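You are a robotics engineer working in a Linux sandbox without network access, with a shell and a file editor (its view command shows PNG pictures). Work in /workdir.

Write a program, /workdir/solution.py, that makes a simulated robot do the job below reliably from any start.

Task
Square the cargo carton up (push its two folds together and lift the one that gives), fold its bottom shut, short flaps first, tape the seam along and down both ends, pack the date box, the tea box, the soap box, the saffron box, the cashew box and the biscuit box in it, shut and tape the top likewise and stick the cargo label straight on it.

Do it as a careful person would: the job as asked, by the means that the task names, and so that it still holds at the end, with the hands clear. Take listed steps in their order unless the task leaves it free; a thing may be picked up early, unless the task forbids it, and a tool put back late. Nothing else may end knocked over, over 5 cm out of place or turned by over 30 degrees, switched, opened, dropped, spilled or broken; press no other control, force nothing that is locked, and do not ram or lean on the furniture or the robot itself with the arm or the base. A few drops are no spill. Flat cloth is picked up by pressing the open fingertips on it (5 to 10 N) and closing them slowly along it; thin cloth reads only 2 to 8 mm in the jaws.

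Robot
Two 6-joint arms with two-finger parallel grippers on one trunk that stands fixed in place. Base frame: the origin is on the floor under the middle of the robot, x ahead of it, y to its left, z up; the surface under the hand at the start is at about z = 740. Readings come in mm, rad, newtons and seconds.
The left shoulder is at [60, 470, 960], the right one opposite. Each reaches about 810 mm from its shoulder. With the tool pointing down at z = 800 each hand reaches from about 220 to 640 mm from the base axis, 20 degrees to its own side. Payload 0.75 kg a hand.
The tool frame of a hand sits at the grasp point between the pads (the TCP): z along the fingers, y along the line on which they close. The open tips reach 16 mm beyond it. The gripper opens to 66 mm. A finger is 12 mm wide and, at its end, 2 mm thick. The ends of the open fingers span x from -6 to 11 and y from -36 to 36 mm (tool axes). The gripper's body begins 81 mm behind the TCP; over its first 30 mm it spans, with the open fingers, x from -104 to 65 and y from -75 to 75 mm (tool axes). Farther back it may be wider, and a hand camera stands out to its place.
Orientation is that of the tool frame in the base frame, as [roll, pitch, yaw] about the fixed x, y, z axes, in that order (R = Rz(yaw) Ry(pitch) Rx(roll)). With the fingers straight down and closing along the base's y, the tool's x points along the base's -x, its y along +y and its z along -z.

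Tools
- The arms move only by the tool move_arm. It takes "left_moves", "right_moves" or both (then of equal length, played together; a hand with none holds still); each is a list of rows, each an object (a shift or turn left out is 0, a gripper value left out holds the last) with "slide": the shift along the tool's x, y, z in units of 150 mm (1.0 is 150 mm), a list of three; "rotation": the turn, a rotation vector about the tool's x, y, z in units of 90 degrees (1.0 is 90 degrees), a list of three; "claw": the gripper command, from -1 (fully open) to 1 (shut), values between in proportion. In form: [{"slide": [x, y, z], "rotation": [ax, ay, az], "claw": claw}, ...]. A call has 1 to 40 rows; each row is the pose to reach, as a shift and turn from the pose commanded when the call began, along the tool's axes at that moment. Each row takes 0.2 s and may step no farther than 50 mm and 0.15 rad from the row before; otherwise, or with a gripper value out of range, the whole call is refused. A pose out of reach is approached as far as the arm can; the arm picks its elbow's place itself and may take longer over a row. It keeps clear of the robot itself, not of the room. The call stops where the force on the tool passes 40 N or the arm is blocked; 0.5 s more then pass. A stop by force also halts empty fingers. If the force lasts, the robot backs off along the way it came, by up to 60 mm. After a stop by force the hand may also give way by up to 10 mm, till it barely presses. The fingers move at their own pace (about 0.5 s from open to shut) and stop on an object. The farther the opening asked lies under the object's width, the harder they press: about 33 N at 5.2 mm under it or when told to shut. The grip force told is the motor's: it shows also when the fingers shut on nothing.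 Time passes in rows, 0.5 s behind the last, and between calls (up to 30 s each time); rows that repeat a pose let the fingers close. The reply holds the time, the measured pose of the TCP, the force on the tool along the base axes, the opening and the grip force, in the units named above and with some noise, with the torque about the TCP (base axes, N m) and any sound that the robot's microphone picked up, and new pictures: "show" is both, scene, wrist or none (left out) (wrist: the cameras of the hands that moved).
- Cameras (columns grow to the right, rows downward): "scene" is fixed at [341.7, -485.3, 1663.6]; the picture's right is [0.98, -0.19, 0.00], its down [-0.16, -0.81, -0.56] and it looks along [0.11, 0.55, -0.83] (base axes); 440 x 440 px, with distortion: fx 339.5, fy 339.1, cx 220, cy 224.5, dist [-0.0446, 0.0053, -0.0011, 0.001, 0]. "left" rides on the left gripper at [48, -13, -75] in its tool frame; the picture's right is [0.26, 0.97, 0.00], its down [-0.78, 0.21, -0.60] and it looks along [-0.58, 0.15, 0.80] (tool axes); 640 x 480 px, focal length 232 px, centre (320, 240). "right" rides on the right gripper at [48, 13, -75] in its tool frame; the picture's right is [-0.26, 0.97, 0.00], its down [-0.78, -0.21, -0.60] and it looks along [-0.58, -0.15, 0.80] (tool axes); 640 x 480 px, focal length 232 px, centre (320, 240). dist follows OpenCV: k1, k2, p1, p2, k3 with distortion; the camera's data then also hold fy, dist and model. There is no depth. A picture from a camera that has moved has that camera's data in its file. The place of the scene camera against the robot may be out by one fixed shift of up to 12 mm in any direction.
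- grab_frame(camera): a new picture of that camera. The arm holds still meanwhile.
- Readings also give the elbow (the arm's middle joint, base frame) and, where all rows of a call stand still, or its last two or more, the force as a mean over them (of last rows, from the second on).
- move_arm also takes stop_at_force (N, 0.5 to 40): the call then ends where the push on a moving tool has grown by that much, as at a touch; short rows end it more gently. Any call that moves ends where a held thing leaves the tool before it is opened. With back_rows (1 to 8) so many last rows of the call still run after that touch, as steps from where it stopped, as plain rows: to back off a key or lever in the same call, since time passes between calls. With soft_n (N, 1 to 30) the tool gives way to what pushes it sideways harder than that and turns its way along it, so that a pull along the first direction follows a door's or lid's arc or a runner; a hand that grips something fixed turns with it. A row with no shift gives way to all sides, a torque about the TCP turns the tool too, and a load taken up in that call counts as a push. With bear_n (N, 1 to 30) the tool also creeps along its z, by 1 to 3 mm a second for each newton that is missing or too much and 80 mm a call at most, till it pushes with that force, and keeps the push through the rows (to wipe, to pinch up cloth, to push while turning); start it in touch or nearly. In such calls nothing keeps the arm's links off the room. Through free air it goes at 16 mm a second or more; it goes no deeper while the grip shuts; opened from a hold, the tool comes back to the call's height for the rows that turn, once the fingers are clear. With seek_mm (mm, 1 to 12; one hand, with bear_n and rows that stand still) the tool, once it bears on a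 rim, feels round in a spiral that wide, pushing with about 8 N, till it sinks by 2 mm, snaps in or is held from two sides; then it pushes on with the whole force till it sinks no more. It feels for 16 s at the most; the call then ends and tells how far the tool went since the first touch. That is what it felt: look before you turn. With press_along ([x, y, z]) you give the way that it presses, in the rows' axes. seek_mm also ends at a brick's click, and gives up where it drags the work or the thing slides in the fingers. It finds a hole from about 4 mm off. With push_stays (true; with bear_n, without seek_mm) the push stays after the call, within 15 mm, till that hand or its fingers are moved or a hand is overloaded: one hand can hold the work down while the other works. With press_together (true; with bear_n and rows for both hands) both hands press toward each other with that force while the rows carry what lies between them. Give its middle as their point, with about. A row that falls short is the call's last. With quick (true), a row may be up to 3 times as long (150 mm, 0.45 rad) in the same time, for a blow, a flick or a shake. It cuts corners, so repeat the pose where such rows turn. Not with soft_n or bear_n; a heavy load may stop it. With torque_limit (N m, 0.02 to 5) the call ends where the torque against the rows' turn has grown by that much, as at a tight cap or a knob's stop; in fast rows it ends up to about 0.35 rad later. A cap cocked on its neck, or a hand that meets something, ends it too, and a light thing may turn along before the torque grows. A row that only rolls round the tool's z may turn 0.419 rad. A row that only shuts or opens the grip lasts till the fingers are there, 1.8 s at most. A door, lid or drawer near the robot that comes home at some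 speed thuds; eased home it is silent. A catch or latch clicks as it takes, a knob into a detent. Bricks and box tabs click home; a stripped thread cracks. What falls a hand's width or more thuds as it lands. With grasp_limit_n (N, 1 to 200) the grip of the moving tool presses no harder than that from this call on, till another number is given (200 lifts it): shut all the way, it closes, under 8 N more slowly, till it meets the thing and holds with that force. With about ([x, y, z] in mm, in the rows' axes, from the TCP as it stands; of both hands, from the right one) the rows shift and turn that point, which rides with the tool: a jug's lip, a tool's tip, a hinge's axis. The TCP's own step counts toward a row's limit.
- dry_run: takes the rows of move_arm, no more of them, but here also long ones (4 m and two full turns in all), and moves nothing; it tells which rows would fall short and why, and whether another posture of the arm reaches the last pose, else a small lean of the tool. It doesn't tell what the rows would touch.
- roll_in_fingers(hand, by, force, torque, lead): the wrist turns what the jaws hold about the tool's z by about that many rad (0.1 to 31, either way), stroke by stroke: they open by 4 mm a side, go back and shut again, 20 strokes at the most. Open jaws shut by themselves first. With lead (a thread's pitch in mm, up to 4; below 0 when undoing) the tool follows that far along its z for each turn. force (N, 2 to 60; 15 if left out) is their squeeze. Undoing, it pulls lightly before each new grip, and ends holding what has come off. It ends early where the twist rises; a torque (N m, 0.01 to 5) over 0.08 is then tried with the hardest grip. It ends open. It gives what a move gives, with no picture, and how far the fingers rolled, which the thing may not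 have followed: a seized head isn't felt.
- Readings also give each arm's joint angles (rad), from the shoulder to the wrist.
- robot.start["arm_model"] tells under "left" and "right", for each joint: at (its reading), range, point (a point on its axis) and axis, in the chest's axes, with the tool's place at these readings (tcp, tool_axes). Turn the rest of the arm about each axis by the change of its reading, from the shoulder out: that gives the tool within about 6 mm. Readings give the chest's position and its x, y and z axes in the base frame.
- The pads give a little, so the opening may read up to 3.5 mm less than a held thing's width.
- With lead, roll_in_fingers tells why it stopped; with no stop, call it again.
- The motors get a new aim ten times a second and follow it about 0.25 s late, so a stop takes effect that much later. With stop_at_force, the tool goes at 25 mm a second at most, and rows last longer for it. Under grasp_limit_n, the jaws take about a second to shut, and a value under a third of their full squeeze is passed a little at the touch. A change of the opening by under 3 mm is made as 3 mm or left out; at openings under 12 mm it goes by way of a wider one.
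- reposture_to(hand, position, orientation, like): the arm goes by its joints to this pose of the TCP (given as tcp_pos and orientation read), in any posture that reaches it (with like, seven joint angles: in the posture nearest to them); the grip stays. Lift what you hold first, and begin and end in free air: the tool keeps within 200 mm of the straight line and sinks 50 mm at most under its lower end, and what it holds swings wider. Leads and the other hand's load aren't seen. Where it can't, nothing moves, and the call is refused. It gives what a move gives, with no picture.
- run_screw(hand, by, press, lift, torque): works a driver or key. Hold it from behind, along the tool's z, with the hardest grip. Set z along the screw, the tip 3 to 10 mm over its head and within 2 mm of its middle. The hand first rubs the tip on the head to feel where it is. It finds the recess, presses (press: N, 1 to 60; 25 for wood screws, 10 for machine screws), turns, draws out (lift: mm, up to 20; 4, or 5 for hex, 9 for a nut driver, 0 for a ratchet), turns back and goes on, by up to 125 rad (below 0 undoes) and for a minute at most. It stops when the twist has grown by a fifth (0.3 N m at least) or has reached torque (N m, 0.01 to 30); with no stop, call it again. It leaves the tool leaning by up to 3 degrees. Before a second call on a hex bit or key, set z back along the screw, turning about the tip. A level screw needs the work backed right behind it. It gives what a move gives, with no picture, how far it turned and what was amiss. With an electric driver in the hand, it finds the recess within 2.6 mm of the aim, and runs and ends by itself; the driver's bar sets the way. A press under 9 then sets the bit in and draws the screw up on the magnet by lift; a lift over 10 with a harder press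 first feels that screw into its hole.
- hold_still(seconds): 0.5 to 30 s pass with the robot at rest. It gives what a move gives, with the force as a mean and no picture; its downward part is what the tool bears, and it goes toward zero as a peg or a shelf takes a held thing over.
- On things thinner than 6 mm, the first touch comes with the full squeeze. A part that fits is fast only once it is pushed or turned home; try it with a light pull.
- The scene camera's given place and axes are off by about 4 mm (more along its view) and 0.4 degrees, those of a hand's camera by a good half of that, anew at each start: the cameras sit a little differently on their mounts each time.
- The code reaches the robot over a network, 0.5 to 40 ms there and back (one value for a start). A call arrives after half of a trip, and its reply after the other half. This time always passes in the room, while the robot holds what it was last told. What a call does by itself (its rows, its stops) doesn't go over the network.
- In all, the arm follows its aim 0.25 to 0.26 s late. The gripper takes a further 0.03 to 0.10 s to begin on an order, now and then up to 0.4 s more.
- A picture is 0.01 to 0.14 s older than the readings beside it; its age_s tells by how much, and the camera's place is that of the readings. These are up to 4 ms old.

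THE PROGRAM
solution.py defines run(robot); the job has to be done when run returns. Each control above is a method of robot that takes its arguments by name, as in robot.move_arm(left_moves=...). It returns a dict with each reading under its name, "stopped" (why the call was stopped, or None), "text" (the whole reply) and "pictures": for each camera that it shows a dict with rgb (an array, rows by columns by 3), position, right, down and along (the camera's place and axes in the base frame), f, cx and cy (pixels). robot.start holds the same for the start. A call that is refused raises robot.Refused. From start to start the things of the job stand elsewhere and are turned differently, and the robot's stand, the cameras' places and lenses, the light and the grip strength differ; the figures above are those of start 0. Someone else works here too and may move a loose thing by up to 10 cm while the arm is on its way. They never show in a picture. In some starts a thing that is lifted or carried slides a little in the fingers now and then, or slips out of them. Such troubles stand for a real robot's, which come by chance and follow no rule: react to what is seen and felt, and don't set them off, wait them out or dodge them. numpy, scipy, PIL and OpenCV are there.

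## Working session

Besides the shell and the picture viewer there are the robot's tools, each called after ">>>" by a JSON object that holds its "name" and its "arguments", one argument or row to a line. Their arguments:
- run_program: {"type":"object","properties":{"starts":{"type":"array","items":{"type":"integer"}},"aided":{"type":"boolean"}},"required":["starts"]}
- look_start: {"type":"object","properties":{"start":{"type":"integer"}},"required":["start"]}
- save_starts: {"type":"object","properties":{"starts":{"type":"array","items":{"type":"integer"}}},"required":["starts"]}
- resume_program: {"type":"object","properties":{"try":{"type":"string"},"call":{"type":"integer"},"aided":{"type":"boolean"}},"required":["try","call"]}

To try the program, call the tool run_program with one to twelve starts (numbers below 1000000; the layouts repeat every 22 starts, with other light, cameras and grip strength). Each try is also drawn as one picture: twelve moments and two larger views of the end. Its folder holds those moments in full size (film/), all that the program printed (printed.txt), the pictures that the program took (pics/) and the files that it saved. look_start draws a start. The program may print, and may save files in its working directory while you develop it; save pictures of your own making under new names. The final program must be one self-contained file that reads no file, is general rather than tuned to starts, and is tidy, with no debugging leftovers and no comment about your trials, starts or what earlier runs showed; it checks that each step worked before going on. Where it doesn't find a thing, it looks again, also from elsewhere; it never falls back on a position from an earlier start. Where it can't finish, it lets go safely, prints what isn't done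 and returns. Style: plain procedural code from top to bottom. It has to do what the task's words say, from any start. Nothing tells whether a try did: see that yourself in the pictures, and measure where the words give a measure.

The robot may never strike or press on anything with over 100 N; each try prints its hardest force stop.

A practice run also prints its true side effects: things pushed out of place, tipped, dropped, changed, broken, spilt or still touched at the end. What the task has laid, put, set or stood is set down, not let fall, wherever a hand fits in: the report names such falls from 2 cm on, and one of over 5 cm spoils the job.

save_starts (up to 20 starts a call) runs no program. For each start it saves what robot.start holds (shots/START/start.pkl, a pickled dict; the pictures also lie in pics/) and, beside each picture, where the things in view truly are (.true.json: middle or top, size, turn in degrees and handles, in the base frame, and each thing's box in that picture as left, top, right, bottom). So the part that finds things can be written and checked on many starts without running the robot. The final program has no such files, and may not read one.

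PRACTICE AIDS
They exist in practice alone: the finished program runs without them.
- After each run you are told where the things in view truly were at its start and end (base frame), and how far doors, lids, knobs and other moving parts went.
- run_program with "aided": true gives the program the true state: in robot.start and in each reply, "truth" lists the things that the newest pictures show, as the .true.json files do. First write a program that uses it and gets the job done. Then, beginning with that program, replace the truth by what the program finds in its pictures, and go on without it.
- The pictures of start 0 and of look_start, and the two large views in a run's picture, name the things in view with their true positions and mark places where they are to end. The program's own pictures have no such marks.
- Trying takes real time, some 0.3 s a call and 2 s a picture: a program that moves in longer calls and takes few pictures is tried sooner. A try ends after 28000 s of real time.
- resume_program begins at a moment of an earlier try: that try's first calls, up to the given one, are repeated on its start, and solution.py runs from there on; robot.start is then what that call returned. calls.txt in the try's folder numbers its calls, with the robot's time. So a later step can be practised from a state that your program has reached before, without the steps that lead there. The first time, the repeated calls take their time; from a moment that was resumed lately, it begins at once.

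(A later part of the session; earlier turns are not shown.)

>>> {"name": "run_program", "arguments": {
  "starts": [138,139,140,141,142,143,144,145,146,147,148,149],
  "aided": true
}}

```text
start 138: the program ran to its end; ended at 1056 s after 481 calls; force stops 0; side effects: none; picture: runs/104_start138/film.png
truly, at the start (base frame, mm): cargo carton middle [370.0, 135.0, 742.0], turned -90.0 degrees; date box middle [316.0, 339.0, 758.0], turned 102.0 degrees; cargo carton inside top [325.0, 135.0, 828.0], turned -90.0 degrees; tea box middle [427.0, 528.0, 760.0], turned 1.0 degrees; soap box middle [300.0, 471.0, 755.0], turned -113.0 degrees; saffron box middle [415.0, 425.0, 751.0], turned -153.0 degrees; cashew box middle [538.0, 314.0, 759.0], turned -122.0 degrees; biscuit box middle [564.0, 505.0, 757.0], turned -43.0 degrees; cargo label middle [270.0, -265.0, 815.0], turned -90.0 degrees; cargo carton back bottom flap middle [276.0, -35.0, 752.0], turned to 0.0 degrees (shut 90.0, open 0.0); cargo carton back wall middle [370.0, -35.0, 752.0], turned to 178.0 degrees (shut 90.0, open 0.0); cargo carton front bottom flap middle [276.0, 135.0, 742.0], turned to 0.0 degrees (shut 90.0, open 0.0); cargo carton left bottom flap middle [280.0, 170.0, 749.0], turned to 0.0 degrees (shut 90.0, open 0.0); cargo carton back top flap middle [464.0, -35.0, 752.0], turned to 0.0 degrees (shut 90.0, open 0.0); cargo carton left wall middle [370.0, 170.0, 749.0], turned to 2.0 degrees (shut 90.0, open 0.0); cargo carton front top flap middle [464.0, 135.0, 742.0], turned to 0.0 degrees (shut 90.0, open 0.0)
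truly, at the end (base frame, mm): cargo carton middle [448.0, 32.0, 792.0], turned -33.0 degrees; cargo label middle [377.0, -74.0, 846.0], turned 57.0 degrees; label feeder middle [296.0, -265.0, 777.0], turned -90.0 degrees; red tape gun middle [521.0, -368.0, 769.0], turned 80.0 degrees; cargo carton back wall middle [355.0, -114.0, 792.0], turned to 90.5 degrees (shut 90.0, open 0.0); cargo carton back top flap middle [378.0, -78.0, 843.0], turned to 90.2 degrees (shut 90.0, open 0.0); cargo carton right top flap middle [468.0, -84.0, 839.0], turned to 90.0 degrees (shut 90.0, open 0.0)
truly, parts that move: cargo carton back bottom flap turns from 90 (shut) to 0 (open) degrees: 0 at the start, -2.6 to 90.3 on the way, 90 at the end; cargo carton back wall turns from 90 (shut) to 0 (open) degrees: 178 at the start, 45 to 178 on the way, 90.5 at the end; cargo carton front bottom flap turns from 90 (shut) to 0 (open) degrees: 0 at the start, -1.5 to 90.3 on the way, 90 at the end; cargo carton left bottom flap turns from 90 (shut) to 0 (open) degrees: 0 at the start, 0 to 112.7 on the way, 89.7 at the end; cargo carton back top flap turns from 90 (shut) to 0 (open) degrees: 0 at the start, -2.1 to 90.3 on the way, 90.2 at the end; cargo carton left wall turns from 90 (shut) to 0 (open) degrees: 2 at the start, 2 to 135 on the way, 89.5 at the end; cargo carton front top flap turns from 90 (shut) to 0 (open) degrees: 0 at the start, -3 to 90.3 on the way, 90.2 at the end; cargo carton left top flap turns from 90 (shut) to 0 (open) degrees: 0 at the start, 0 to 111.1 on the way, 90 at the end
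The carton is packed, taped and labelled.

start 139: the program ran to its end; ended at 1056 s after 487 calls; force stops 0; side effects: none; picture: runs/104_start139/film.png
truly, at the start (base frame, mm): cargo carton middle [370.0, 135.0, 742.0], turned -90.0 degrees; date box middle [290.0, 411.0, 758.0], turned -66.0 degrees; cargo carton inside top [325.0, 135.0, 828.0], turned -90.0 degrees; tea box middle [267.0, 519.0, 760.0], turned -13.0 degrees; soap box middle [424.0, 399.0, 755.0], turned 39.0 degrees; saffron box middle [404.0, 505.0, 751.0], turned 114.0 degrees; cashew box middle [531.0, 314.0, 759.0], turned 1.0 degrees; biscuit box middle [526.0, 511.0, 757.0], turned 32.0 degrees; cargo label middle [270.0, -265.0, 815.0], turned -90.0 degrees; cargo carton back bottom flap middle [276.0, -35.0, 752.0], turned to 0.0 degrees (shut 90.0, open 0.0); cargo carton front bottom flap middle [276.0, 135.0, 742.0], turned to 0.0 degrees (shut 90.0, open 0.0); cargo carton back wall middle [370.0, -35.0, 752.0], turned to 178.0 degrees (shut 90.0, open 0.0); cargo carton left bottom flap middle [280.0, 170.0, 749.0], turned to 0.0 degrees (shut 90.0, open 0.0); cargo carton left wall middle [370.0, 170.0, 749.0], turned to 2.0 degrees (shut 90.0, open 0.0); cargo carton back top flap middle [464.0, -35.0, 752.0], turned to 0.0 degrees (shut 90.0, open 0.0); cargo carton front top flap middle [464.0, 135.0, 742.0], turned to 0.0 degrees (shut 90.0, open 0.0)
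truly, at the end (base frame, mm): cargo carton middle [440.0, 37.0, 792.0], turned -32.0 degrees; cargo label middle [371.0, -69.0, 845.0], turned 59.0 degrees; label feeder middle [296.0, -265.0, 777.0], turned -90.0 degrees; red tape gun middle [520.0, -371.0, 769.0], turned 81.0 degrees; cargo carton back wall middle [348.0, -110.0, 792.0], turned to 90.6 degrees (shut 90.0, open 0.0); cargo carton back top flap middle [371.0, -74.0, 843.0], turned to 90.2 degrees (shut 90.0, open 0.0); cargo carton right top flap middle [460.0, -79.0, 839.0], turned to 89.9 degrees (shut 90.0, open 0.0); cargo carton right wall middle [497.0, -102.0, 792.0], turned to 89.4 degrees (shut 90.0, open 0.0)
truly, parts that move: cargo carton back bottom flap turns from 90 (shut) to 0 (open) degrees: 0 at the start, -2.5 to 90.3 on the way, 90 at the end; cargo carton front bottom flap turns from 90 (shut) to 0 (open) degrees: 0 at the start, -1.5 to 90.3 on the way, 90 at the end; cargo carton back wall turns from 90 (shut) to 0 (open) degrees: 178 at the start, 45 to 178 on the way, 90.6 at the end; cargo carton left bottom flap turns from 90 (shut) to 0 (open) degrees: 0 at the start, 0 to 109.8 on the way, 89.7 at the end; cargo carton left wall turns from 90 (shut) to 0 (open) degrees: 2 at the start, 2 to 108.3 on the way, 89.4 at the end; cargo carton back top flap turns from 90 (shut) to 0 (open) degrees: 0 at the start, -1.8 to 90.3 on the way, 90.2 at the end; cargo carton front top flap turns from 90 (shut) to 0 (open) degrees: 0 at the start, 0 to 90.3 on the way, 90.2 at the end; cargo carton left top flap turns from 90 (shut) to 0 (open) degrees: 0 at the start, 0 to 109.8 on the way, 89.9 at the end
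The carton is packed, taped and labelled.

start 140: the program ran to its end; ended at 1057 s after 485 calls; force stops 0; side effects: none; picture: runs/104_start140/film.png
truly, at the start (base frame, mm): cargo carton middle [470.0, 135.0, 742.0], turned -90.0 degrees; date box middle [332.0, 373.0, 758.0], turned -104.0 degrees; cargo carton inside top [425.0, 135.0, 828.0], turned -90.0 degrees; tea box middle [381.0, 504.0, 760.0], turned -41.0 degrees; soap box middle [436.0, 312.0, 755.0], turned -176.0 degrees; saffron box middle [507.0, 466.0, 751.0], turned -133.0 degrees; cashew box middle [668.0, 293.0, 759.0], turned -91.0 degrees; biscuit box middle [719.0, 415.0, 757.0], turned 42.0 degrees; cargo label middle [370.0, -265.0, 815.0], turned -90.0 degrees; cargo carton back bottom flap middle [376.0, -35.0, 752.0], turned to 0.0 degrees (shut 90.0, open 0.0); cargo carton front bottom flap middle [376.0, 135.0, 742.0], turned to 0.0 degrees (shut 90.0, open 0.0); cargo carton left bottom flap middle [380.0, 170.0, 749.0], turned to 0.0 degrees (shut 90.0, open 0.0); cargo carton back wall middle [470.0, -35.0, 752.0], turned to 178.0 degrees (shut 90.0, open 0.0); cargo carton left wall middle [470.0, 170.0, 749.0], turned to 2.0 degrees (shut 90.0, open 0.0); cargo carton back top flap middle [564.0, -35.0, 752.0], turned to 0.0 degrees (shut 90.0, open 0.0); cargo carton front top flap middle [564.0, 135.0, 742.0], turned to 0.0 degrees (shut 90.0, open 0.0)
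truly, at the end (base frame, mm): cargo carton middle [443.0, 27.0, 792.0], turned -33.0 degrees; cargo label middle [373.0, -80.0, 845.0], turned 57.0 degrees; label feeder middle [395.0, -265.0, 777.0], turned -89.0 degrees; cargo carton back wall middle [349.0, -119.0, 792.0], turned to 90.5 degrees (shut 90.0, open 0.0); cargo carton back top flap middle [373.0, -83.0, 843.0], turned to 90.2 degrees (shut 90.0, open 0.0); cargo carton right top flap middle [462.0, -90.0, 839.0], turned to 90.0 degrees (shut 90.0, open 0.0); red tape gun middle [621.0, -376.0, 769.0], turned 80.0 degrees; cargo carton right wall middle [498.0, -113.0, 792.0], turned to 89.5 degrees (shut 90.0, open 0.0)
truly, parts that move: cargo carton back bottom flap turns from 90 (shut) to 0 (open) degrees: 0 at the start, -2.5 to 90.3 on the way, 90 at the end; cargo carton front bottom flap turns from 90 (shut) to 0 (open) degrees: 0 at the start, -1.5 to 90.3 on the way, 90 at the end; cargo carton left bottom flap turns from 90 (shut) to 0 (open) degrees: 0 at the start, 0 to 111 on the way, 89.7 at the end; cargo carton back wall turns from 90 (shut) to 0 (open) degrees: 178 at the start, 45 to 178 on the way, 90.5 at the end; cargo carton left wall turns from 90 (shut) to 0 (open) degrees: 2 at the start, 2 to 110.2 on the way, 89.5 at the end; cargo carton back top flap turns from 90 (shut) to 0 (open) degrees: 0 at the start, -1.5 to 90.3 on the way, 90.2 at the end; cargo carton front top flap turns from 90 (shut) to 0 (open) degrees: 0 at the start, 0 to 90.3 on the way, 90.2 at the end; cargo carton left top flap turns from 90 (shut) to 0 (open) degrees: 0 at the start, 0 to 107.8 on the way, 90 at the end
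The carton is packed, taped and labelled.

start 141: the program ran to its end; ended at 1832 s after 786 calls; force stops 0; side effects: none; picture: runs/104_start141/film.png
truly, at the start (base frame, mm): cargo carton middle [470.0, 135.0, 742.0], turned -90.0 degrees; date box middle [371.0, 329.0, 758.0], turned -19.0 degrees; cargo carton inside top [425.0, 135.0, 828.0], turned -90.0 degrees; tea box middle [377.0, 463.0, 760.0], turned 9.0 degrees; soap box middle [562.0, 521.0, 755.0], turned 177.0 degrees; saffron box middle [665.0, 215.0, 751.0], turned 65.0 degrees; cashew box middle [525.0, 334.0, 759.0], turned -3.0 degrees; biscuit box middle [581.0, 437.0, 757.0], turned 15.0 degrees; cargo label middle [370.0, -265.0, 815.0], turned -90.0 degrees; cargo carton back bottom flap middle [376.0, -35.0, 752.0], turned to 0.0 degrees (shut 90.0, open 0.0); cargo carton front bottom flap middle [376.0, 135.0, 742.0], turned to 0.0 degrees (shut 90.0, open 0.0); cargo carton left bottom flap middle [380.0, 170.0, 749.0], turned to 0.0 degrees (shut 90.0, open 0.0); cargo carton back wall middle [470.0, -35.0, 752.0], turned to 178.0 degrees (shut 90.0, open 0.0); cargo carton left wall middle [470.0, 170.0, 749.0], turned to 2.0 degrees (shut 90.0, open 0.0); cargo carton back top flap middle [564.0, -35.0, 752.0], turned to 0.0 degrees (shut 90.0, open 0.0); label feeder middle [396.0, -265.0, 777.0], turned -90.0 degrees
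truly, at the end (base frame, mm): cargo carton middle [447.0, 30.0, 792.0], turned -33.0 degrees; cargo label middle [374.0, -75.0, 845.0], turned 57.0 degrees; label feeder middle [396.0, -265.0, 777.0], turned -90.0 degrees; cargo carton back wall middle [353.0, -116.0, 792.0], turned to 90.5 degrees (shut 90.0, open 0.0); cargo carton back top flap middle [376.0, -80.0, 843.0], turned to 90.2 degrees (shut 90.0, open 0.0); cargo carton right top flap middle [465.0, -86.0, 839.0], turned to 90.0 degrees (shut 90.0, open 0.0); red tape gun middle [628.0, -372.0, 769.0], turned 81.0 degrees
truly, parts that move: cargo carton back bottom flap turns from 90 (shut) to 0 (open) degrees: 0 at the start, -2.7 to 90.3 on the way, 90 at the end; cargo carton front bottom flap turns from 90 (shut) to 0 (open) degrees: 0 at the start, -1.5 to 90.3 on the way, 90 at the end; cargo carton left bottom flap turns from 90 (shut) to 0 (open) degrees: 0 at the start, 0 to 110.9 on the way, 89.7 at the end; cargo carton back wall turns from 90 (shut) to 0 (open) degrees: 178 at the start, 45 to 178 on the way, 90.5 at the end; cargo carton left wall turns from 90 (shut) to 0 (open) degrees: 2 at the start, 2 to 135 on the way, 89.5 at the end; cargo carton back top flap turns from 90 (shut) to 0 (open) degrees: 0 at the start, -1.2 to 90.3 on the way, 90.2 at the end; cargo carton left top flap turns from 90 (shut) to 0 (open) degrees: 0 at the start, 0 to 113.5 on the way, 90 at the end; cargo carton front top flap turns from 90 (shut) to 0 (open) degrees: 0 at the start, -0.8 to 90.3 on the way, 90.2 at the end
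Taping is broken off, as the tape gun slipped.
Taping is broken off, as the tape gun slipped.
Taping is broken off, as the tape gun slipped.
The carton is packed, taped and labelled.

start 142: the program ran to its end; ended at 1226 s after 543 calls; force stops 0; side effects: none; picture: runs/104_start142/film.png
truly, at the start (base frame, mm): cargo carton middle [464.0, 135.0, 742.0], turned -80.0 degrees; date box middle [304.0, 358.0, 758.0], turned 167.0 degrees; cargo carton inside top [420.0, 128.0, 828.0], turned -80.0 degrees; tea box middle [302.0, 529.0, 760.0], turned 18.0 degrees; soap box middle [516.0, 559.0, 755.0], turned 137.0 degrees; saffron box middle [488.0, 325.0, 751.0], turned -160.0 degrees; cashew box middle [672.0, 368.0, 759.0], turned -86.0 degrees; biscuit box middle [462.0, 410.0, 757.0], turned -14.0 degrees; cargo label middle [356.0, -259.0, 815.0], turned -108.0 degrees; cargo carton back bottom flap middle [400.0, -48.0, 752.0], turned to 0.0 degrees (shut 90.0, open 0.0); cargo carton front bottom flap middle [372.0, 119.0, 742.0], turned to 0.0 degrees (shut 90.0, open 0.0); cargo carton left bottom flap middle [370.0, 155.0, 749.0], turned to 0.0 degrees (shut 90.0, open 0.0); cargo carton back wall middle [492.0, -33.0, 752.0], turned to 178.0 degrees (shut 90.0, open 0.0); cargo carton left wall middle [459.0, 170.0, 749.0], turned to 2.0 degrees (shut 90.0, open 0.0); label feeder middle [381.0, -267.0, 777.0], turned -108.0 degrees; cargo carton back top flap middle [585.0, -17.0, 752.0], turned to 0.0 degrees (shut 90.0, open 0.0)
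truly, at the end (base frame, mm): cargo carton middle [452.0, 35.0, 792.0], turned -32.0 degrees; cargo label middle [381.0, -75.0, 845.0], turned 59.0 degrees; label feeder middle [381.0, -267.0, 777.0], turned -108.0 degrees; red tape gun middle [591.0, -402.0, 769.0], turned 113.0 degrees; cargo carton back wall middle [360.0, -113.0, 792.0], turned to 90.5 degrees (shut 90.0, open 0.0); cargo carton back top flap middle [383.0, -76.0, 843.0], turned to 90.2 degrees (shut 90.0, open 0.0); cargo carton right top flap middle [472.0, -81.0, 839.0], turned to 90.0 degrees (shut 90.0, open 0.0)
truly, parts that move: cargo carton back bottom flap turns from 90 (shut) to 0 (open) degrees: 0 at the start, -2.6 to 90.3 on the way, 90 at the end; cargo carton front bottom flap turns from 90 (shut) to 0 (open) degrees: 0 at the start, -1.5 to 90.3 on the way, 90 at the end; cargo carton left bottom flap turns from 90 (shut) to 0 (open) degrees: 0 at the start, 0 to 114.2 on the way, 89.7 at the end; cargo carton back wall turns from 90 (shut) to 0 (open) degrees: 178 at the start, 45 to 178 on the way, 90.5 at the end; cargo carton left wall turns from 90 (shut) to 0 (open) degrees: 2 at the start, 2 to 107.1 on the way, 89.5 at the end; cargo carton back top flap turns from 90 (shut) to 0 (open) degrees: 0 at the start, -1.3 to 90.3 on the way, 90.2 at the end; cargo carton left top flap turns from 90 (shut) to 0 (open) degrees: 0 at the start, 0 to 115.3 on the way, 90 at the end; cargo carton front top flap turns from 90 (shut) to 0 (open) degrees: 0 at the start, -0.4 to 90.3 on the way, 90.2 at the end
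The carton is packed, taped and labelled.

start 143: the program ran to its end; ended at 1210 s after 547 calls; force stops 0; side effects: none; picture: runs/104_start143/film.png
truly, at the start (base frame, mm): cargo carton middle [311.0, 112.0, 742.0], turned -89.0 degrees; date box middle [289.0, 347.0, 758.0], turned -81.0 degrees; cargo carton inside top [266.0, 112.0, 828.0], turned -89.0 degrees; tea box middle [246.0, 534.0, 760.0], turned -135.0 degrees; soap box middle [415.0, 323.0, 755.0], turned -93.0 degrees; saffron box middle [369.0, 468.0, 751.0], turned -90.0 degrees; cashew box middle [502.0, 335.0, 759.0], turned 113.0 degrees; biscuit box middle [506.0, 547.0, 757.0], turned 141.0 degrees; cargo label middle [298.0, -289.0, 815.0], turned -72.0 degrees; cargo carton back wall middle [312.0, -58.0, 752.0], turned to 178.0 degrees (shut 90.0, open 0.0); cargo carton back bottom flap middle [218.0, -59.0, 752.0], turned to 0.0 degrees (shut 90.0, open 0.0); cargo carton front bottom flap middle [217.0, 111.0, 742.0], turned to 0.0 degrees (shut 90.0, open 0.0); cargo carton left wall middle [310.0, 147.0, 749.0], turned to 2.0 degrees (shut 90.0, open 0.0); cargo carton left bottom flap middle [220.0, 147.0, 749.0], turned to 0.0 degrees (shut 90.0, open 0.0); cargo carton back top flap middle [406.0, -57.0, 752.0], turned to 0.0 degrees (shut 90.0, open 0.0); cargo carton front top flap middle [405.0, 113.0, 742.0], turned to 0.0 degrees (shut 90.0, open 0.0)
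truly, at the end (base frame, mm): cargo carton middle [450.0, 29.0, 792.0], turned -32.0 degrees; cargo label middle [382.0, -83.0, 845.0], turned 58.0 degrees; label feeder middle [323.0, -281.0, 777.0], turned -72.0 degrees; cargo carton back wall middle [359.0, -119.0, 792.0], turned to 90.5 degrees (shut 90.0, open 0.0); cargo carton back top flap middle [382.0, -83.0, 843.0], turned to 90.2 degrees (shut 90.0, open 0.0); red tape gun middle [611.0, -380.0, 769.0], turned 68.0 degrees; cargo carton right top flap middle [471.0, -87.0, 839.0], turned to 90.0 degrees (shut 90.0, open 0.0)
truly, parts that move: cargo carton back wall turns from 90 (shut) to 0 (open) degrees: 178 at the start, 45 to 178 on the way, 90.5 at the end; cargo carton back bottom flap turns from 90 (shut) to 0 (open) degrees: 0 at the start, -2.6 to 90.3 on the way, 90 at the end; cargo carton front bottom flap turns from 90 (shut) to 0 (open) degrees: 0 at the start, -1.5 to 90.3 on the way, 90 at the end; cargo carton left wall turns from 90 (shut) to 0 (open) degrees: 2 at the start, 2 to 107.6 on the way, 89.5 at the end; cargo carton left bottom flap turns from 90 (shut) to 0 (open) degrees: 0 at the start, 0 to 111.1 on the way, 89.7 at the end; cargo carton back top flap turns from 90 (shut) to 0 (open) degrees: 0 at the start, -1.5 to 90.3 on the way, 90.2 at the end; cargo carton front top flap turns from 90 (shut) to 0 (open) degrees: 0 at the start, 0 to 90.3 on the way, 90.2 at the end; cargo carton left top flap turns from 90 (shut) to 0 (open) degrees: 0 at the start, 0 to 109 on the way, 90 at the end
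Taping is broken off, as the tape gun slipped.
The carton is packed, taped and labelled.

start 144: the program ran to its end; ended at 1041 s after 486 calls; force stops 0; side effects: none; picture: runs/104_start144/film.png
truly, at the start (base frame, mm): cargo carton middle [376.0, 77.0, 742.0], turned -76.0 degrees; date box middle [337.0, 309.0, 758.0], turned -19.0 degrees; cargo carton inside top [333.0, 66.0, 828.0], turned -76.0 degrees; tea box middle [338.0, 442.0, 760.0], turned -9.0 degrees; soap box middle [392.0, 540.0, 755.0], turned -132.0 degrees; saffron box middle [554.0, 480.0, 751.0], turned -97.0 degrees; cashew box middle [465.0, 319.0, 759.0], turned -86.0 degrees; biscuit box middle [613.0, 360.0, 757.0], turned 22.0 degrees; cargo label middle [321.0, -319.0, 815.0], turned -60.0 degrees; cargo carton back wall middle [418.0, -88.0, 752.0], turned to 178.0 degrees (shut 90.0, open 0.0); cargo carton back bottom flap middle [327.0, -111.0, 752.0], turned to 0.0 degrees (shut 90.0, open 0.0); cargo carton front bottom flap middle [285.0, 54.0, 742.0], turned to 0.0 degrees (shut 90.0, open 0.0); cargo carton left wall middle [367.0, 111.0, 749.0], turned to 2.0 degrees (shut 90.0, open 0.0); cargo carton left bottom flap middle [280.0, 89.0, 749.0], turned to 0.0 degrees (shut 90.0, open 0.0); cargo carton back top flap middle [509.0, -64.0, 752.0], turned to 0.0 degrees (shut 90.0, open 0.0); cargo carton front top flap middle [467.0, 100.0, 742.0], turned to 0.0 degrees (shut 90.0, open 0.0)
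truly, at the end (base frame, mm): cargo label middle [386.0, -75.0, 845.0], turned 58.0 degrees; label feeder middle [343.0, -306.0, 777.0], turned -60.0 degrees; red tape gun middle [560.0, -412.0, 769.0], turned 104.0 degrees; cargo carton back wall middle [362.0, -112.0, 792.0], turned to 90.6 degrees (shut 90.0, open 0.0); cargo carton back top flap middle [385.0, -76.0, 843.0], turned to 90.3 degrees (shut 90.0, open 0.0); cargo carton right top flap middle [474.0, -81.0, 839.0], turned to 90.0 degrees (shut 90.0, open 0.0); cargo carton right wall middle [511.0, -104.0, 792.0], turned to 89.4 degrees (shut 90.0, open 0.0)
truly, parts that move: cargo carton back wall turns from 90 (shut) to 0 (open) degrees: 178 at the start, 45 to 178 on the way, 90.6 at the end; cargo carton back bottom flap turns from 90 (shut) to 0 (open) degrees: 0 at the start, -2.5 to 90.3 on the way, 90 at the end; cargo carton front bottom flap turns from 90 (shut) to 0 (open) degrees: 0 at the start, -1.5 to 90.3 on the way, 90 at the end; cargo carton left wall turns from 90 (shut) to 0 (open) degrees: 2 at the start, 2 to 105.6 on the way, 89.4 at the end; cargo carton left bottom flap turns from 90 (shut) to 0 (open) degrees: 0 at the start, 0 to 114.1 on the way, 89.7 at the end; cargo carton back top flap turns from 90 (shut) to 0 (open) degrees: 0 at the start, -2.3 to 90.3 on the way, 90.3 at the end; cargo carton front top flap turns from 90 (shut) to 0 (open) degrees: 0 at the start, 0 to 90.3 on the way, 90.2 at the end; cargo carton left top flap turns from 90 (shut) to 0 (open) degrees: 0 at the start, 0 to 113.9 on the way, 90 at the end
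The carton is packed, taped and labelled.

start 145: the program ran to its end; ended at 1077 s after 519 calls; force stops 0; side effects: none; picture: runs/104_start145/film.png
truly, at the start (base frame, mm): cargo carton middle [470.0, 135.0, 742.0], turned -90.0 degrees; date box middle [479.0, 538.0, 758.0], turned 166.0 degrees; cargo carton inside top [425.0, 135.0, 828.0], turned -90.0 degrees; tea box middle [357.0, 393.0, 760.0], turned 179.0 degrees; soap box middle [395.0, 310.0, 755.0], turned -21.0 degrees; saffron box middle [651.0, 513.0, 751.0], turned -160.0 degrees; cashew box middle [545.0, 437.0, 759.0], turned -111.0 degrees; biscuit box middle [653.0, 427.0, 757.0], turned 173.0 degrees; cargo label middle [370.0, -265.0, 815.0], turned -90.0 degrees; cargo carton back bottom flap middle [376.0, -35.0, 752.0], turned to 0.0 degrees (shut 90.0, open 0.0); cargo carton front bottom flap middle [376.0, 135.0, 742.0], turned to 0.0 degrees (shut 90.0, open 0.0); cargo carton back wall middle [470.0, -35.0, 752.0], turned to 178.0 degrees (shut 90.0, open 0.0); cargo carton left bottom flap middle [380.0, 170.0, 749.0], turned to 0.0 degrees (shut 90.0, open 0.0); cargo carton left wall middle [470.0, 170.0, 749.0], turned to 2.0 degrees (shut 90.0, open 0.0); label feeder middle [396.0, -265.0, 777.0], turned -90.0 degrees; cargo carton back top flap middle [564.0, -35.0, 752.0], turned to 0.0 degrees (shut 90.0, open 0.0)
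truly, at the end (base frame, mm): cargo label middle [383.0, -83.0, 845.0], turned 60.0 degrees; label feeder middle [396.0, -265.0, 777.0], turned -90.0 degrees; cargo carton back wall middle [361.0, -120.0, 792.0], turned to 90.6 degrees (shut 90.0, open 0.0); cargo carton back top flap middle [383.0, -83.0, 843.0], turned to 90.2 degrees (shut 90.0, open 0.0); red tape gun middle [626.0, -378.0, 769.0], turned 82.0 degrees; cargo carton right top flap middle [473.0, -87.0, 839.0], turned to 90.0 degrees (shut 90.0, open 0.0); cargo carton right wall middle [509.0, -110.0, 792.0], turned to 89.4 degrees (shut 90.0, open 0.0)
truly, parts that move: cargo carton back bottom flap turns from 90 (shut) to 0 (open) degrees: 0 at the start, -2.6 to 90.3 on the way, 90 at the end; cargo carton front bottom flap turns from 90 (shut) to 0 (open) degrees: 0 at the start, -1.5 to 90.3 on the way, 90 at the end; cargo carton back wall turns from 90 (shut) to 0 (open) degrees: 178 at the start, 45 to 178 on the way, 90.6 at the end; cargo carton left bottom flap turns from 90 (shut) to 0 (open) degrees: 0 at the start, 0 to 113.1 on the way, 89.7 at the end; cargo carton left wall turns from 90 (shut) to 0 (open) degrees: 2 at the start, 2 to 109.3 on the way, 89.4 at the end; cargo carton back top flap turns from 90 (shut) to 0 (open) degrees: 0 at the start, -5.5 to 90.3 on the way, 90.2 at the end; cargo carton left top flap turns from 90 (shut) to 0 (open) degrees: 0 at the start, 0 to 113.7 on the way, 90 at the end; cargo carton front top flap turns from 90 (shut) to 0 (open) degrees: 0 at the start, -0.5 to 90.3 on the way, 90.2 at the end
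The carton is packed, taped and labelled.

start 146: the program ran to its end; ended at 1015 s after 476 calls; force stops 0; side effects: none; picture: runs/104_start146/film.png
truly, at the start (base frame, mm): date box middle [296.0, 331.0, 758.0], turned 13.0 degrees; cargo carton inside top [468.0, 170.0, 828.0], turned -89.0 degrees; tea box middle [477.0, 539.0, 760.0], turned -108.0 degrees; soap box middle [312.0, 448.0, 755.0], turned 37.0 degrees; saffron box middle [417.0, 386.0, 751.0], turned -177.0 degrees; cashew box middle [555.0, 346.0, 759.0], turned 10.0 degrees; biscuit box middle [633.0, 426.0, 757.0], turned 176.0 degrees; cargo label middle [312.0, -308.0, 815.0], turned -67.0 degrees; cargo carton back bottom flap middle [421.0, 0.0, 752.0], turned to 0.0 degrees (shut 90.0, open 0.0); cargo carton right bottom flap middle [425.0, -35.0, 745.0], turned to -0.0 degrees (shut 90.0, open 0.0); cargo carton front bottom flap middle [419.0, 170.0, 742.0], turned to 0.0 degrees (shut 90.0, open 0.0); cargo carton back wall middle [515.0, 1.0, 752.0], turned to 178.0 degrees (shut 90.0, open 0.0); cargo carton left bottom flap middle [423.0, 205.0, 749.0], turned to 0.0 degrees (shut 90.0, open 0.0); cargo carton right wall middle [515.0, -35.0, 745.0], turned to 2.0 degrees (shut 90.0, open 0.0); cargo carton left wall middle [513.0, 206.0, 749.0], turned to 2.0 degrees (shut 90.0, open 0.0); label feeder middle [336.0, -298.0, 777.0], turned -67.0 degrees
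truly, at the end (base frame, mm): cargo label middle [383.0, -81.0, 845.0], turned 58.0 degrees; label feeder middle [336.0, -298.0, 777.0], turned -67.0 degrees; red tape gun middle [534.0, -322.0, 769.0], turned 74.0 degrees; cargo carton back wall middle [361.0, -117.0, 792.0], turned to 90.5 degrees (shut 90.0, open 0.0); cargo carton back top flap middle [384.0, -80.0, 843.0], turned to 90.2 degrees (shut 90.0, open 0.0); cargo carton right top flap middle [473.0, -85.0, 839.0], turned to 90.0 degrees (shut 90.0, open 0.0)
truly, parts that move: cargo carton back bottom flap turns from 90 (shut) to 0 (open) degrees: 0 at the start, -2.6 to 90.3 on the way, 90 at the end; cargo carton right bottom flap turns from 90 (shut) to 0 (open) degrees: -0 at the start, -0 to 111.5 on the way, 89.7 at the end; cargo carton front bottom flap turns from 90 (shut) to 0 (open) degrees: 0 at the start, -1.5 to 90.3 on the way, 90 at the end; cargo carton back wall turns from 90 (shut) to 0 (open) degrees: 178 at the start, 45 to 178 on the way, 90.5 at the end; cargo carton left bottom flap turns from 90 (shut) to 0 (open) degrees: 0 at the start, 0 to 111.5 on the way, 89.7 at the end; cargo carton right wall turns from 90 (shut) to 0 (open) degrees: 2 at the start, 2 to 135 on the way, 89.5 at the end; cargo carton left wall turns from 90 (shut) to 0 (open) degrees: 2 at the start, 2 to 108.6 on the way, 89.5 at the end; cargo carton left top flap turns from 90 (shut) to 0 (open) degrees: 0 at the start, 0 to 109.4 on the way, 90 at the end
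The carton is packed, taped and labelled.

start 147: the program ran to its end; ended at 1083 s after 481 calls; force stops 0; side effects: none; picture: runs/104_start147/film.png
truly, at the start (base frame, mm): cargo carton middle [370.0, 135.0, 742.0], turned -90.0 degrees; date box middle [543.0, 393.0, 758.0], turned -116.0 degrees; cargo carton inside top [325.0, 135.0, 828.0], turned -90.0 degrees; tea box middle [430.0, 392.0, 760.0], turned 12.0 degrees; soap box middle [392.0, 303.0, 755.0], turned -179.0 degrees; saffron box middle [273.0, 359.0, 751.0], turned 15.0 degrees; cashew box middle [484.0, 522.0, 759.0], turned -122.0 degrees; biscuit box middle [263.0, 542.0, 757.0], turned -77.0 degrees; cargo label middle [270.0, -265.0, 815.0], turned -90.0 degrees; cargo carton back bottom flap middle [276.0, -35.0, 752.0], turned to 0.0 degrees (shut 90.0, open 0.0); cargo carton front bottom flap middle [276.0, 135.0, 742.0], turned to 0.0 degrees (shut 90.0, open 0.0); cargo carton left bottom flap middle [280.0, 170.0, 749.0], turned to 0.0 degrees (shut 90.0, open 0.0); cargo carton back wall middle [370.0, -35.0, 752.0], turned to 178.0 degrees (shut 90.0, open 0.0); cargo carton left wall middle [370.0, 170.0, 749.0], turned to 2.0 degrees (shut 90.0, open 0.0); cargo carton back top flap middle [464.0, -35.0, 752.0], turned to 0.0 degrees (shut 90.0, open 0.0); cargo carton front top flap middle [464.0, 135.0, 742.0], turned to 0.0 degrees (shut 90.0, open 0.0)
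truly, at the end (base frame, mm): cargo carton middle [441.0, 31.0, 792.0], turned -31.0 degrees; cargo label middle [374.0, -74.0, 845.0], turned 60.0 degrees; label feeder middle [296.0, -265.0, 777.0], turned -90.0 degrees; red tape gun middle [524.0, -377.0, 769.0], turned 80.0 degrees; cargo carton back wall middle [354.0, -119.0, 792.0], turned to 90.5 degrees (shut 90.0, open 0.0); cargo carton back top flap middle [376.0, -82.0, 843.0], turned to 90.3 degrees (shut 90.0, open 0.0); cargo carton right top flap middle [465.0, -84.0, 839.0], turned to 90.0 degrees (shut 90.0, open 0.0)
truly, parts that move: cargo carton back bottom flap turns from 90 (shut) to 0 (open) degrees: 0 at the start, -2.6 to 90.3 on the way, 90 at the end; cargo carton front bottom flap turns from 90 (shut) to 0 (open) degrees: 0 at the start, -1.5 to 90.3 on the way, 90 at the end; cargo carton left bottom flap turns from 90 (shut) to 0 (open) degrees: 0 at the start, 0 to 111.9 on the way, 89.7 at the end; cargo carton back wall turns from 90 (shut) to 0 (open) degrees: 178 at the start, 45 to 178 on the way, 90.5 at the end; cargo carton left wall turns from 90 (shut) to 0 (open) degrees: 2 at the start, 2 to 109.5 on the way, 89.5 at the end; cargo carton back top flap turns from 90 (shut) to 0 (open) degrees: 0 at the start, -2.4 to 90.3 on the way, 90.3 at the end; cargo carton front top flap turns from 90 (shut) to 0 (open) degrees: 0 at the start, -0.1 to 90.3 on the way, 90.2 at the end; cargo carton left top flap turns from 90 (shut) to 0 (open) degrees: 0 at the start, 0 to 113 on the way, 90 at the end
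The carton is packed, taped and labelled.

start 148: the program ran to its end; ended at 1070 s after 488 calls; force stops 0; side effects: none; picture: runs/104_start148/film.png
truly, at the start (base frame, mm): cargo carton middle [379.0, 94.0, 742.0], turned -62.0 degrees; date box middle [321.0, 297.0, 758.0], turned -12.0 degrees; cargo carton inside top [340.0, 73.0, 828.0], turned -62.0 degrees; tea box middle [330.0, 413.0, 760.0], turned -136.0 degrees; soap box middle [448.0, 299.0, 755.0], turned 9.0 degrees; saffron box middle [430.0, 470.0, 751.0], turned -7.0 degrees; cashew box middle [532.0, 422.0, 759.0], turned -59.0 degrees; biscuit box middle [701.0, 401.0, 757.0], turned -116.0 degrees; cargo label middle [303.0, -315.0, 815.0], turned -76.0 degrees; cargo carton front bottom flap middle [296.0, 50.0, 742.0], turned to 0.0 degrees (shut 90.0, open 0.0); cargo carton left bottom flap middle [283.0, 82.0, 749.0], turned to 0.0 degrees (shut 90.0, open 0.0); cargo carton back bottom flap middle [377.0, -100.0, 752.0], turned to 0.0 degrees (shut 90.0, open 0.0); cargo carton left wall middle [362.0, 125.0, 749.0], turned to 2.0 degrees (shut 90.0, open 0.0); cargo carton back wall middle [460.0, -55.0, 752.0], turned to 178.0 degrees (shut 90.0, open 0.0); cargo carton front top flap middle [461.0, 139.0, 742.0], turned to 0.0 degrees (shut 90.0, open 0.0); cargo carton left top flap middle [441.0, 168.0, 749.0], turned to 0.0 degrees (shut 90.0, open 0.0)
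truly, at the end (base frame, mm): cargo carton middle [431.0, 30.0, 792.0], turned -31.0 degrees; cargo label middle [367.0, -80.0, 845.0], turned 60.0 degrees; label feeder middle [328.0, -309.0, 777.0], turned -76.0 degrees; red tape gun middle [533.0, -385.0, 769.0], turned 70.0 degrees; cargo carton back wall middle [342.0, -120.0, 792.0], turned to 90.6 degrees (shut 90.0, open 0.0); cargo carton back top flap middle [364.0, -83.0, 843.0], turned to 90.3 degrees (shut 90.0, open 0.0); cargo carton right top flap middle [454.0, -86.0, 839.0], turned to 90.0 degrees (shut 90.0, open 0.0); cargo carton right wall middle [491.0, -108.0, 792.0], turned to 89.4 degrees (shut 90.0, open 0.0)
truly, parts that move: cargo carton front bottom flap turns from 90 (shut) to 0 (open) degrees: 0 at the start, -1.5 to 90.3 on the way, 90 at the end; cargo carton left bottom flap turns from 90 (shut) to 0 (open) degrees: 0 at the start, 0 to 117.8 on the way, 89.7 at the end; cargo carton back bottom flap turns from 90 (shut) to 0 (open) degrees: 0 at the start, -2.7 to 90.3 on the way, 90 at the end; cargo carton left wall turns from 90 (shut) to 0 (open) degrees: 2 at the start, 2 to 109.4 on the way, 89.4 at the end; cargo carton back wall turns from 90 (shut) to 0 (open) degrees: 178 at the start, 45 to 178 on the way, 90.6 at the end; cargo carton front top flap turns from 90 (shut) to 0 (open) degrees: 0 at the start, -0.7 to 90.3 on the way, 90.2 at the end; cargo carton left top flap turns from 90 (shut) to 0 (open) degrees: 0 at the start, 0 to 113.7 on the way, 90 at the end; cargo carton back top flap turns from 90 (shut) to 0 (open) degrees: 0 at the start, -2.4 to 90.3 on the way, 90.3 at the end
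The carton is packed, taped and labelled.

start 149: the program ran to its end; ended at 1248 s after 574 calls; force stops 0; side effects: none; picture: runs/104_start149/film.png
truly, at the start (base frame, mm): cargo carton middle [470.0, 135.0, 742.0], turned -90.0 degrees; date box middle [499.0, 539.0, 758.0], turned 81.0 degrees; cargo carton inside top [425.0, 135.0, 828.0], turned -90.0 degrees; tea box middle [314.0, 501.0, 760.0], turned -101.0 degrees; soap box middle [408.0, 320.0, 755.0], turned 5.0 degrees; saffron box middle [636.0, 523.0, 751.0], turned 153.0 degrees; cashew box middle [503.0, 422.0, 759.0], turned 122.0 degrees; biscuit box middle [656.0, 339.0, 757.0], turned -107.0 degrees; cargo label middle [370.0, -265.0, 815.0], turned -90.0 degrees; cargo carton back bottom flap middle [376.0, -35.0, 752.0], turned to 0.0 degrees (shut 90.0, open 0.0); cargo carton front bottom flap middle [376.0, 135.0, 742.0], turned to 0.0 degrees (shut 90.0, open 0.0); cargo carton right bottom flap middle [380.0, -70.0, 745.0], turned to -0.0 degrees (shut 90.0, open 0.0); cargo carton left bottom flap middle [380.0, 170.0, 749.0], turned to 0.0 degrees (shut 90.0, open 0.0); cargo carton back wall middle [470.0, -35.0, 752.0], turned to 178.0 degrees (shut 90.0, open 0.0); cargo carton right wall middle [470.0, -70.0, 745.0], turned to 2.0 degrees (shut 90.0, open 0.0); cargo carton left wall middle [470.0, 170.0, 749.0], turned to 2.0 degrees (shut 90.0, open 0.0)
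truly, at the end (base frame, mm): cargo label middle [377.0, -79.0, 845.0], turned 56.0 degrees; label feeder middle [396.0, -265.0, 777.0], turned -90.0 degrees; cargo carton back wall middle [354.0, -119.0, 792.0], turned to 90.4 degrees (shut 90.0, open 0.0); cargo carton back top flap middle [377.0, -83.0, 843.0], turned to 90.2 degrees (shut 90.0, open 0.0); red tape gun middle [622.0, -376.0, 769.0], turned 80.0 degrees; cargo carton right top flap middle [467.0, -90.0, 839.0], turned to 90.0 degrees (shut 90.0, open 0.0); cargo carton right wall middle [503.0, -113.0, 792.0], turned to 89.6 degrees (shut 90.0, open 0.0)
truly, parts that move: cargo carton back bottom flap turns from 90 (shut) to 0 (open) degrees: 0 at the start, -2.7 to 90.3 on the way, 90 at the end; cargo carton front bottom flap turns from 90 (shut) to 0 (open) degrees: 0 at the start, -1.5 to 90.3 on the way, 90 at the end; cargo carton right bottom flap turns from 90 (shut) to 0 (open) degrees: -0 at the start, -0 to 111.5 on the way, 89.7 at the end; cargo carton left bottom flap turns from 90 (shut) to 0 (open) degrees: 0 at the start, 0 to 112.7 on the way, 89.7 at the end; cargo carton back wall turns from 90 (shut) to 0 (open) degrees: 178 at the start, 45 to 178 on the way, 90.4 at the end; cargo carton right wall turns from 90 (shut) to 0 (open) degrees: 2 at the start, 2 to 135 on the way, 89.6 at the end; cargo carton left wall turns from 90 (shut) to 0 (open) degrees: 2 at the start, 2 to 108.4 on the way, 89.6 at the end; cargo carton left top flap turns from 90 (shut) to 0 (open) degrees: 0 at the start, 0 to 110.7 on the way, 90 at the end
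Taping is broken off, as the tape gun slipped.
The carton is packed, taped and labelled.
```

```bash
cd /workdir; rm -rf src_104; cp -r src src_104; for s in 141 142 143 149; do echo "## $s"; grep -E '==|NEED|tape (True|False)|!!|drag|calls [1-9][0-9]' runs/104_start$s/out.txt | grep -v 'heard: snap' | cut -c1-150; done; grep -H 'tape False' runs/104*/out.txt | cut -c1-140
```

```text
## 141
0 == survey 0 s
52 == square 102 s
52 drag carton [475.3 140.2   0.4] [480. 130.  12.]
87 == stand 178 s
104 == shut1 209 s
144 == tape1 302 s
160 !! tape_seam/lay_tape/travel:481 stopped in row 14 (right hand): the held thing left the tool; the commanded pose is now the measured one heard: t
160 NEED tape_seam/lay_tape/need:2062 the tape gun slipped
187 tape False [0.0, 0.01, 0.0, 0.0, 0.0, 0.17, 0.0, 0.0, 0.0]
187 drag gun [ 604.8 -423.4  131.3] [ 668.6 -367.3  131.3]
201 drag gun [ 712.5 -349.8  107.4] [ 672.5 -309.8  107.4]
210 drag gun [ 674.4 -312.4  109.3] [ 594.4 -312.4  109.3]
221 drag gun [ 614.5 -290.3  141.8] [ 534.5 -290.3  141.8]
235 drag gun [ 535.4 -291.8  142.1] [ 535.4 -291.8   91.1]
264 !! tape_seam/lay_tape/travel:481 stopped in row 21 (right hand): the held thing left the tool; the commanded pose is now the measured one 
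264 NEED tape_seam/lay_tape/need:2062 the tape gun slipped
289 tape False [0.0, 0.01, 0.0, 0.0, 0.14, 0.21, 0.0, 0.0, 0.0]
289 drag gun [ 709.3 -329.7   80.2] [ 649.3 -329.7   80.2]
301 drag gun [ 653.4 -330.2   76.7] [ 613.4 -330.2   76.7]
327 !! tape_seam/lay_tape/travel:481 stopped in row 29 (right hand): the held thing left the tool; the commanded pose is now the measured one heard: t
327 NEED tape_seam/lay_tape/need:2062 the tape gun slipped
354 tape False [0.0, 0.04, 0.0, 0.0, 0.0, 0.05, 0.06, 0.0, 0.0]
354 drag gun [ 644.4 -135.8  149.5] [ 564.4 -175.8  149.5]
368 drag gun [ 568.9 -177.4  149.9] [ 548.9 -177.4  149.9]
382 drag gun [ 552.7 -179.3  149.3] [ 552.7 -219.3  149.3]
396 drag gun [ 553.8 -222.9  148.9] [ 553.8 -222.9   97.9]
469 tape True [0.79, 0.91, 0.91, 0.91, 0.91, 0.91]
469 == flip 1173 s
486 == pack 1208 s
499 !! lay_box/lay_box/travel:481 stopped in row 5 (left hand): the held thing left the tool; the commanded pose is now the measured one heard: thud
512 !! lay_box/lay_box/travel:481 stopped in row 6 (left hand): the held thing left the tool; the commanded pose is now the measured one heard: thud
573 drag saffron [667.4 223.8  65. ] [587.4 283.8  65. ]
643 == slide 1474 s
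657 == shut2 1502 s
696 == tape2 1596 s
753 tape True [0.35, 0.91, 0.91, 0.91, 0.91, 0.91, 0.91]
753 == label 1743 s
784 == home 1826 s
786 == end 1832 s, cpu 423
## 142
0 == survey 0 s
52 == square 102 s
75 == stand 164 s
91 == shut1 192 s
129 == tape1 283 s
129 drag gun [ 583.4 -356.9   99.7] [ 563.4 -356.9   99.7]
132 drag gun [ 568.1 -381.   117.9] [ 643.2 -341.2  117.9]
143 drag gun [ 583.6 -357.1   99.5] [ 563.6 -357.1   99.5]
155 drag gun [ 560.  -375.3  114.7] [ 637.2 -339.8  114.7]
166 drag gun [ 575.  -357.5   97. ] [ 535.  -337.5   97. ]
242 tape True [0.86, 0.91, 0.91, 0.91, 0.91, 0.91]
242 == flip 556 s
259 == pack 590 s
378 == slide 806 s
392 == shut2 833 s
430 == tape2 927 s
433 drag gun [ 481.5 -350.9  117.5] [ 556.9 -311.6  117.5]
496 tape True [0.33, 0.91, 0.91, 0.91, 0.91, 0.91, 0.91]
496 == label 1106 s
527 == home 1188 s
527 drag gun [ 453.  -461.5  119.1] [ 568.3 -376.4  119.1]
543 == end 1226 s, cpu 158
## 143
0 == survey 0 s
52 == square 101 s
52 drag carton [308.2 112.9   0.6] [480.  90.   0.]
87 == stand 181 s
104 == shut1 212 s
142 == tape1 304 s
153 !! tape_seam/lay_tape/travel:481 stopped in row 7 (right hand): the held thing left the tool; the commanded pose is now the measured one 
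153 NEED tape_seam/lay_tape/need:2062 the tape gun slipped
178 tape False [0.0, 0.02, 0.0, 0.0, 0.0, 0.08, 0.0, 0.0, 0.0]
178 drag gun [ 661.8 -393.6  111.7] [ 581.8 -373.6  111.7]
190 drag gun [ 582.9 -374.9  111.7] [ 522.9 -374.9  111.7]
199 drag gun [ 523.1 -372.7  112.1] [ 523.1 -372.7   91.1]
265 tape True [0.74, 0.91, 0.91, 0.91, 0.91, 0.91]
265 == flip 585 s
282 == pack 620 s
401 == slide 855 s
415 == shut2 883 s
416 !! shut_flaps/fold_short_flaps/travel:481 None left hand out of reach, approached as far as the arm can: row 16 (row 16: the arm can't take that p
456 == tape2 978 s
513 tape True [0.91, 0.91, 0.91, 0.91, 0.91, 0.91]
513 == label 1124 s
545 == home 1204 s
547 == end 1210 s, cpu 110
## 149
0 == survey 0 s
52 == square 104 s
52 drag carton [473.3 136.6   0.2] [520. 150.   0.]
87 == stand 181 s
103 == shut1 213 s
141 == tape1 305 s
152 !! tape_seam/lay_tape/travel:481 stopped in row 11 (right hand): the held thing left the tool; the commanded pose is now the measured one 
152 NEED tape_seam/lay_tape/need:2062 the tape gun slipped
177 tape False [0.0, 0.03, 0.0, 0.0, 0.08, 0.05, 0.03, 0.0, 0.0]
177 drag gun [ 677.9 -304.   130.2] [ 637.9 -304.   130.2]
186 drag gun [ 635.5 -304.4  130.6] [ 575.5 -304.4  130.6]
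195 drag gun [ 577.1 -304.4  130.7] [ 517.1 -324.4  130.7]
204 drag gun [ 517.7 -324.5  130.7] [ 517.7 -364.5  130.7]
213 drag gun [ 517.9 -363.7  130.7] [ 517.9 -343.7  130.7]
222 drag gun [ 519.  -346.8  130.9] [ 519.  -346.8   94.9]
291 tape True [0.84, 0.91, 0.91, 0.91, 0.91, 0.91]
291 == flip 638 s
308 == pack 672 s
427 == slide 895 s
441 == shut2 922 s
481 == tape2 1020 s
539 tape True [0.91, 0.91, 0.91, 0.91, 0.91, 0.91]
539 == label 1157 s
572 == home 1242 s
574 == end 1248 s, cpu 128
runs/104_start141/out.txt:187 tape False [0.0, 0.01, 0.0, 0.0, 0.0, 0.17, 0.0, 0.0, 0.0]
runs/104_start141/out.txt:289 tape False [0.0, 0.01, 0.0, 0.0, 0.14, 0.21, 0.0, 0.0, 0.0]
runs/104_start141/out.txt:354 tape False [0.0, 0.04, 0.0, 0.0, 0.0, 0.05, 0.06, 0.0, 0.0]
runs/104_start143/out.txt:178 tape False [0.0, 0.02, 0.0, 0.0, 0.0, 0.08, 0.0, 0.0, 0.0]
runs/104_start149/out.txt:177 tape False [0.0, 0.03, 0.0, 0.0, 0.08, 0.05, 0.03, 0.0, 0.0]
```

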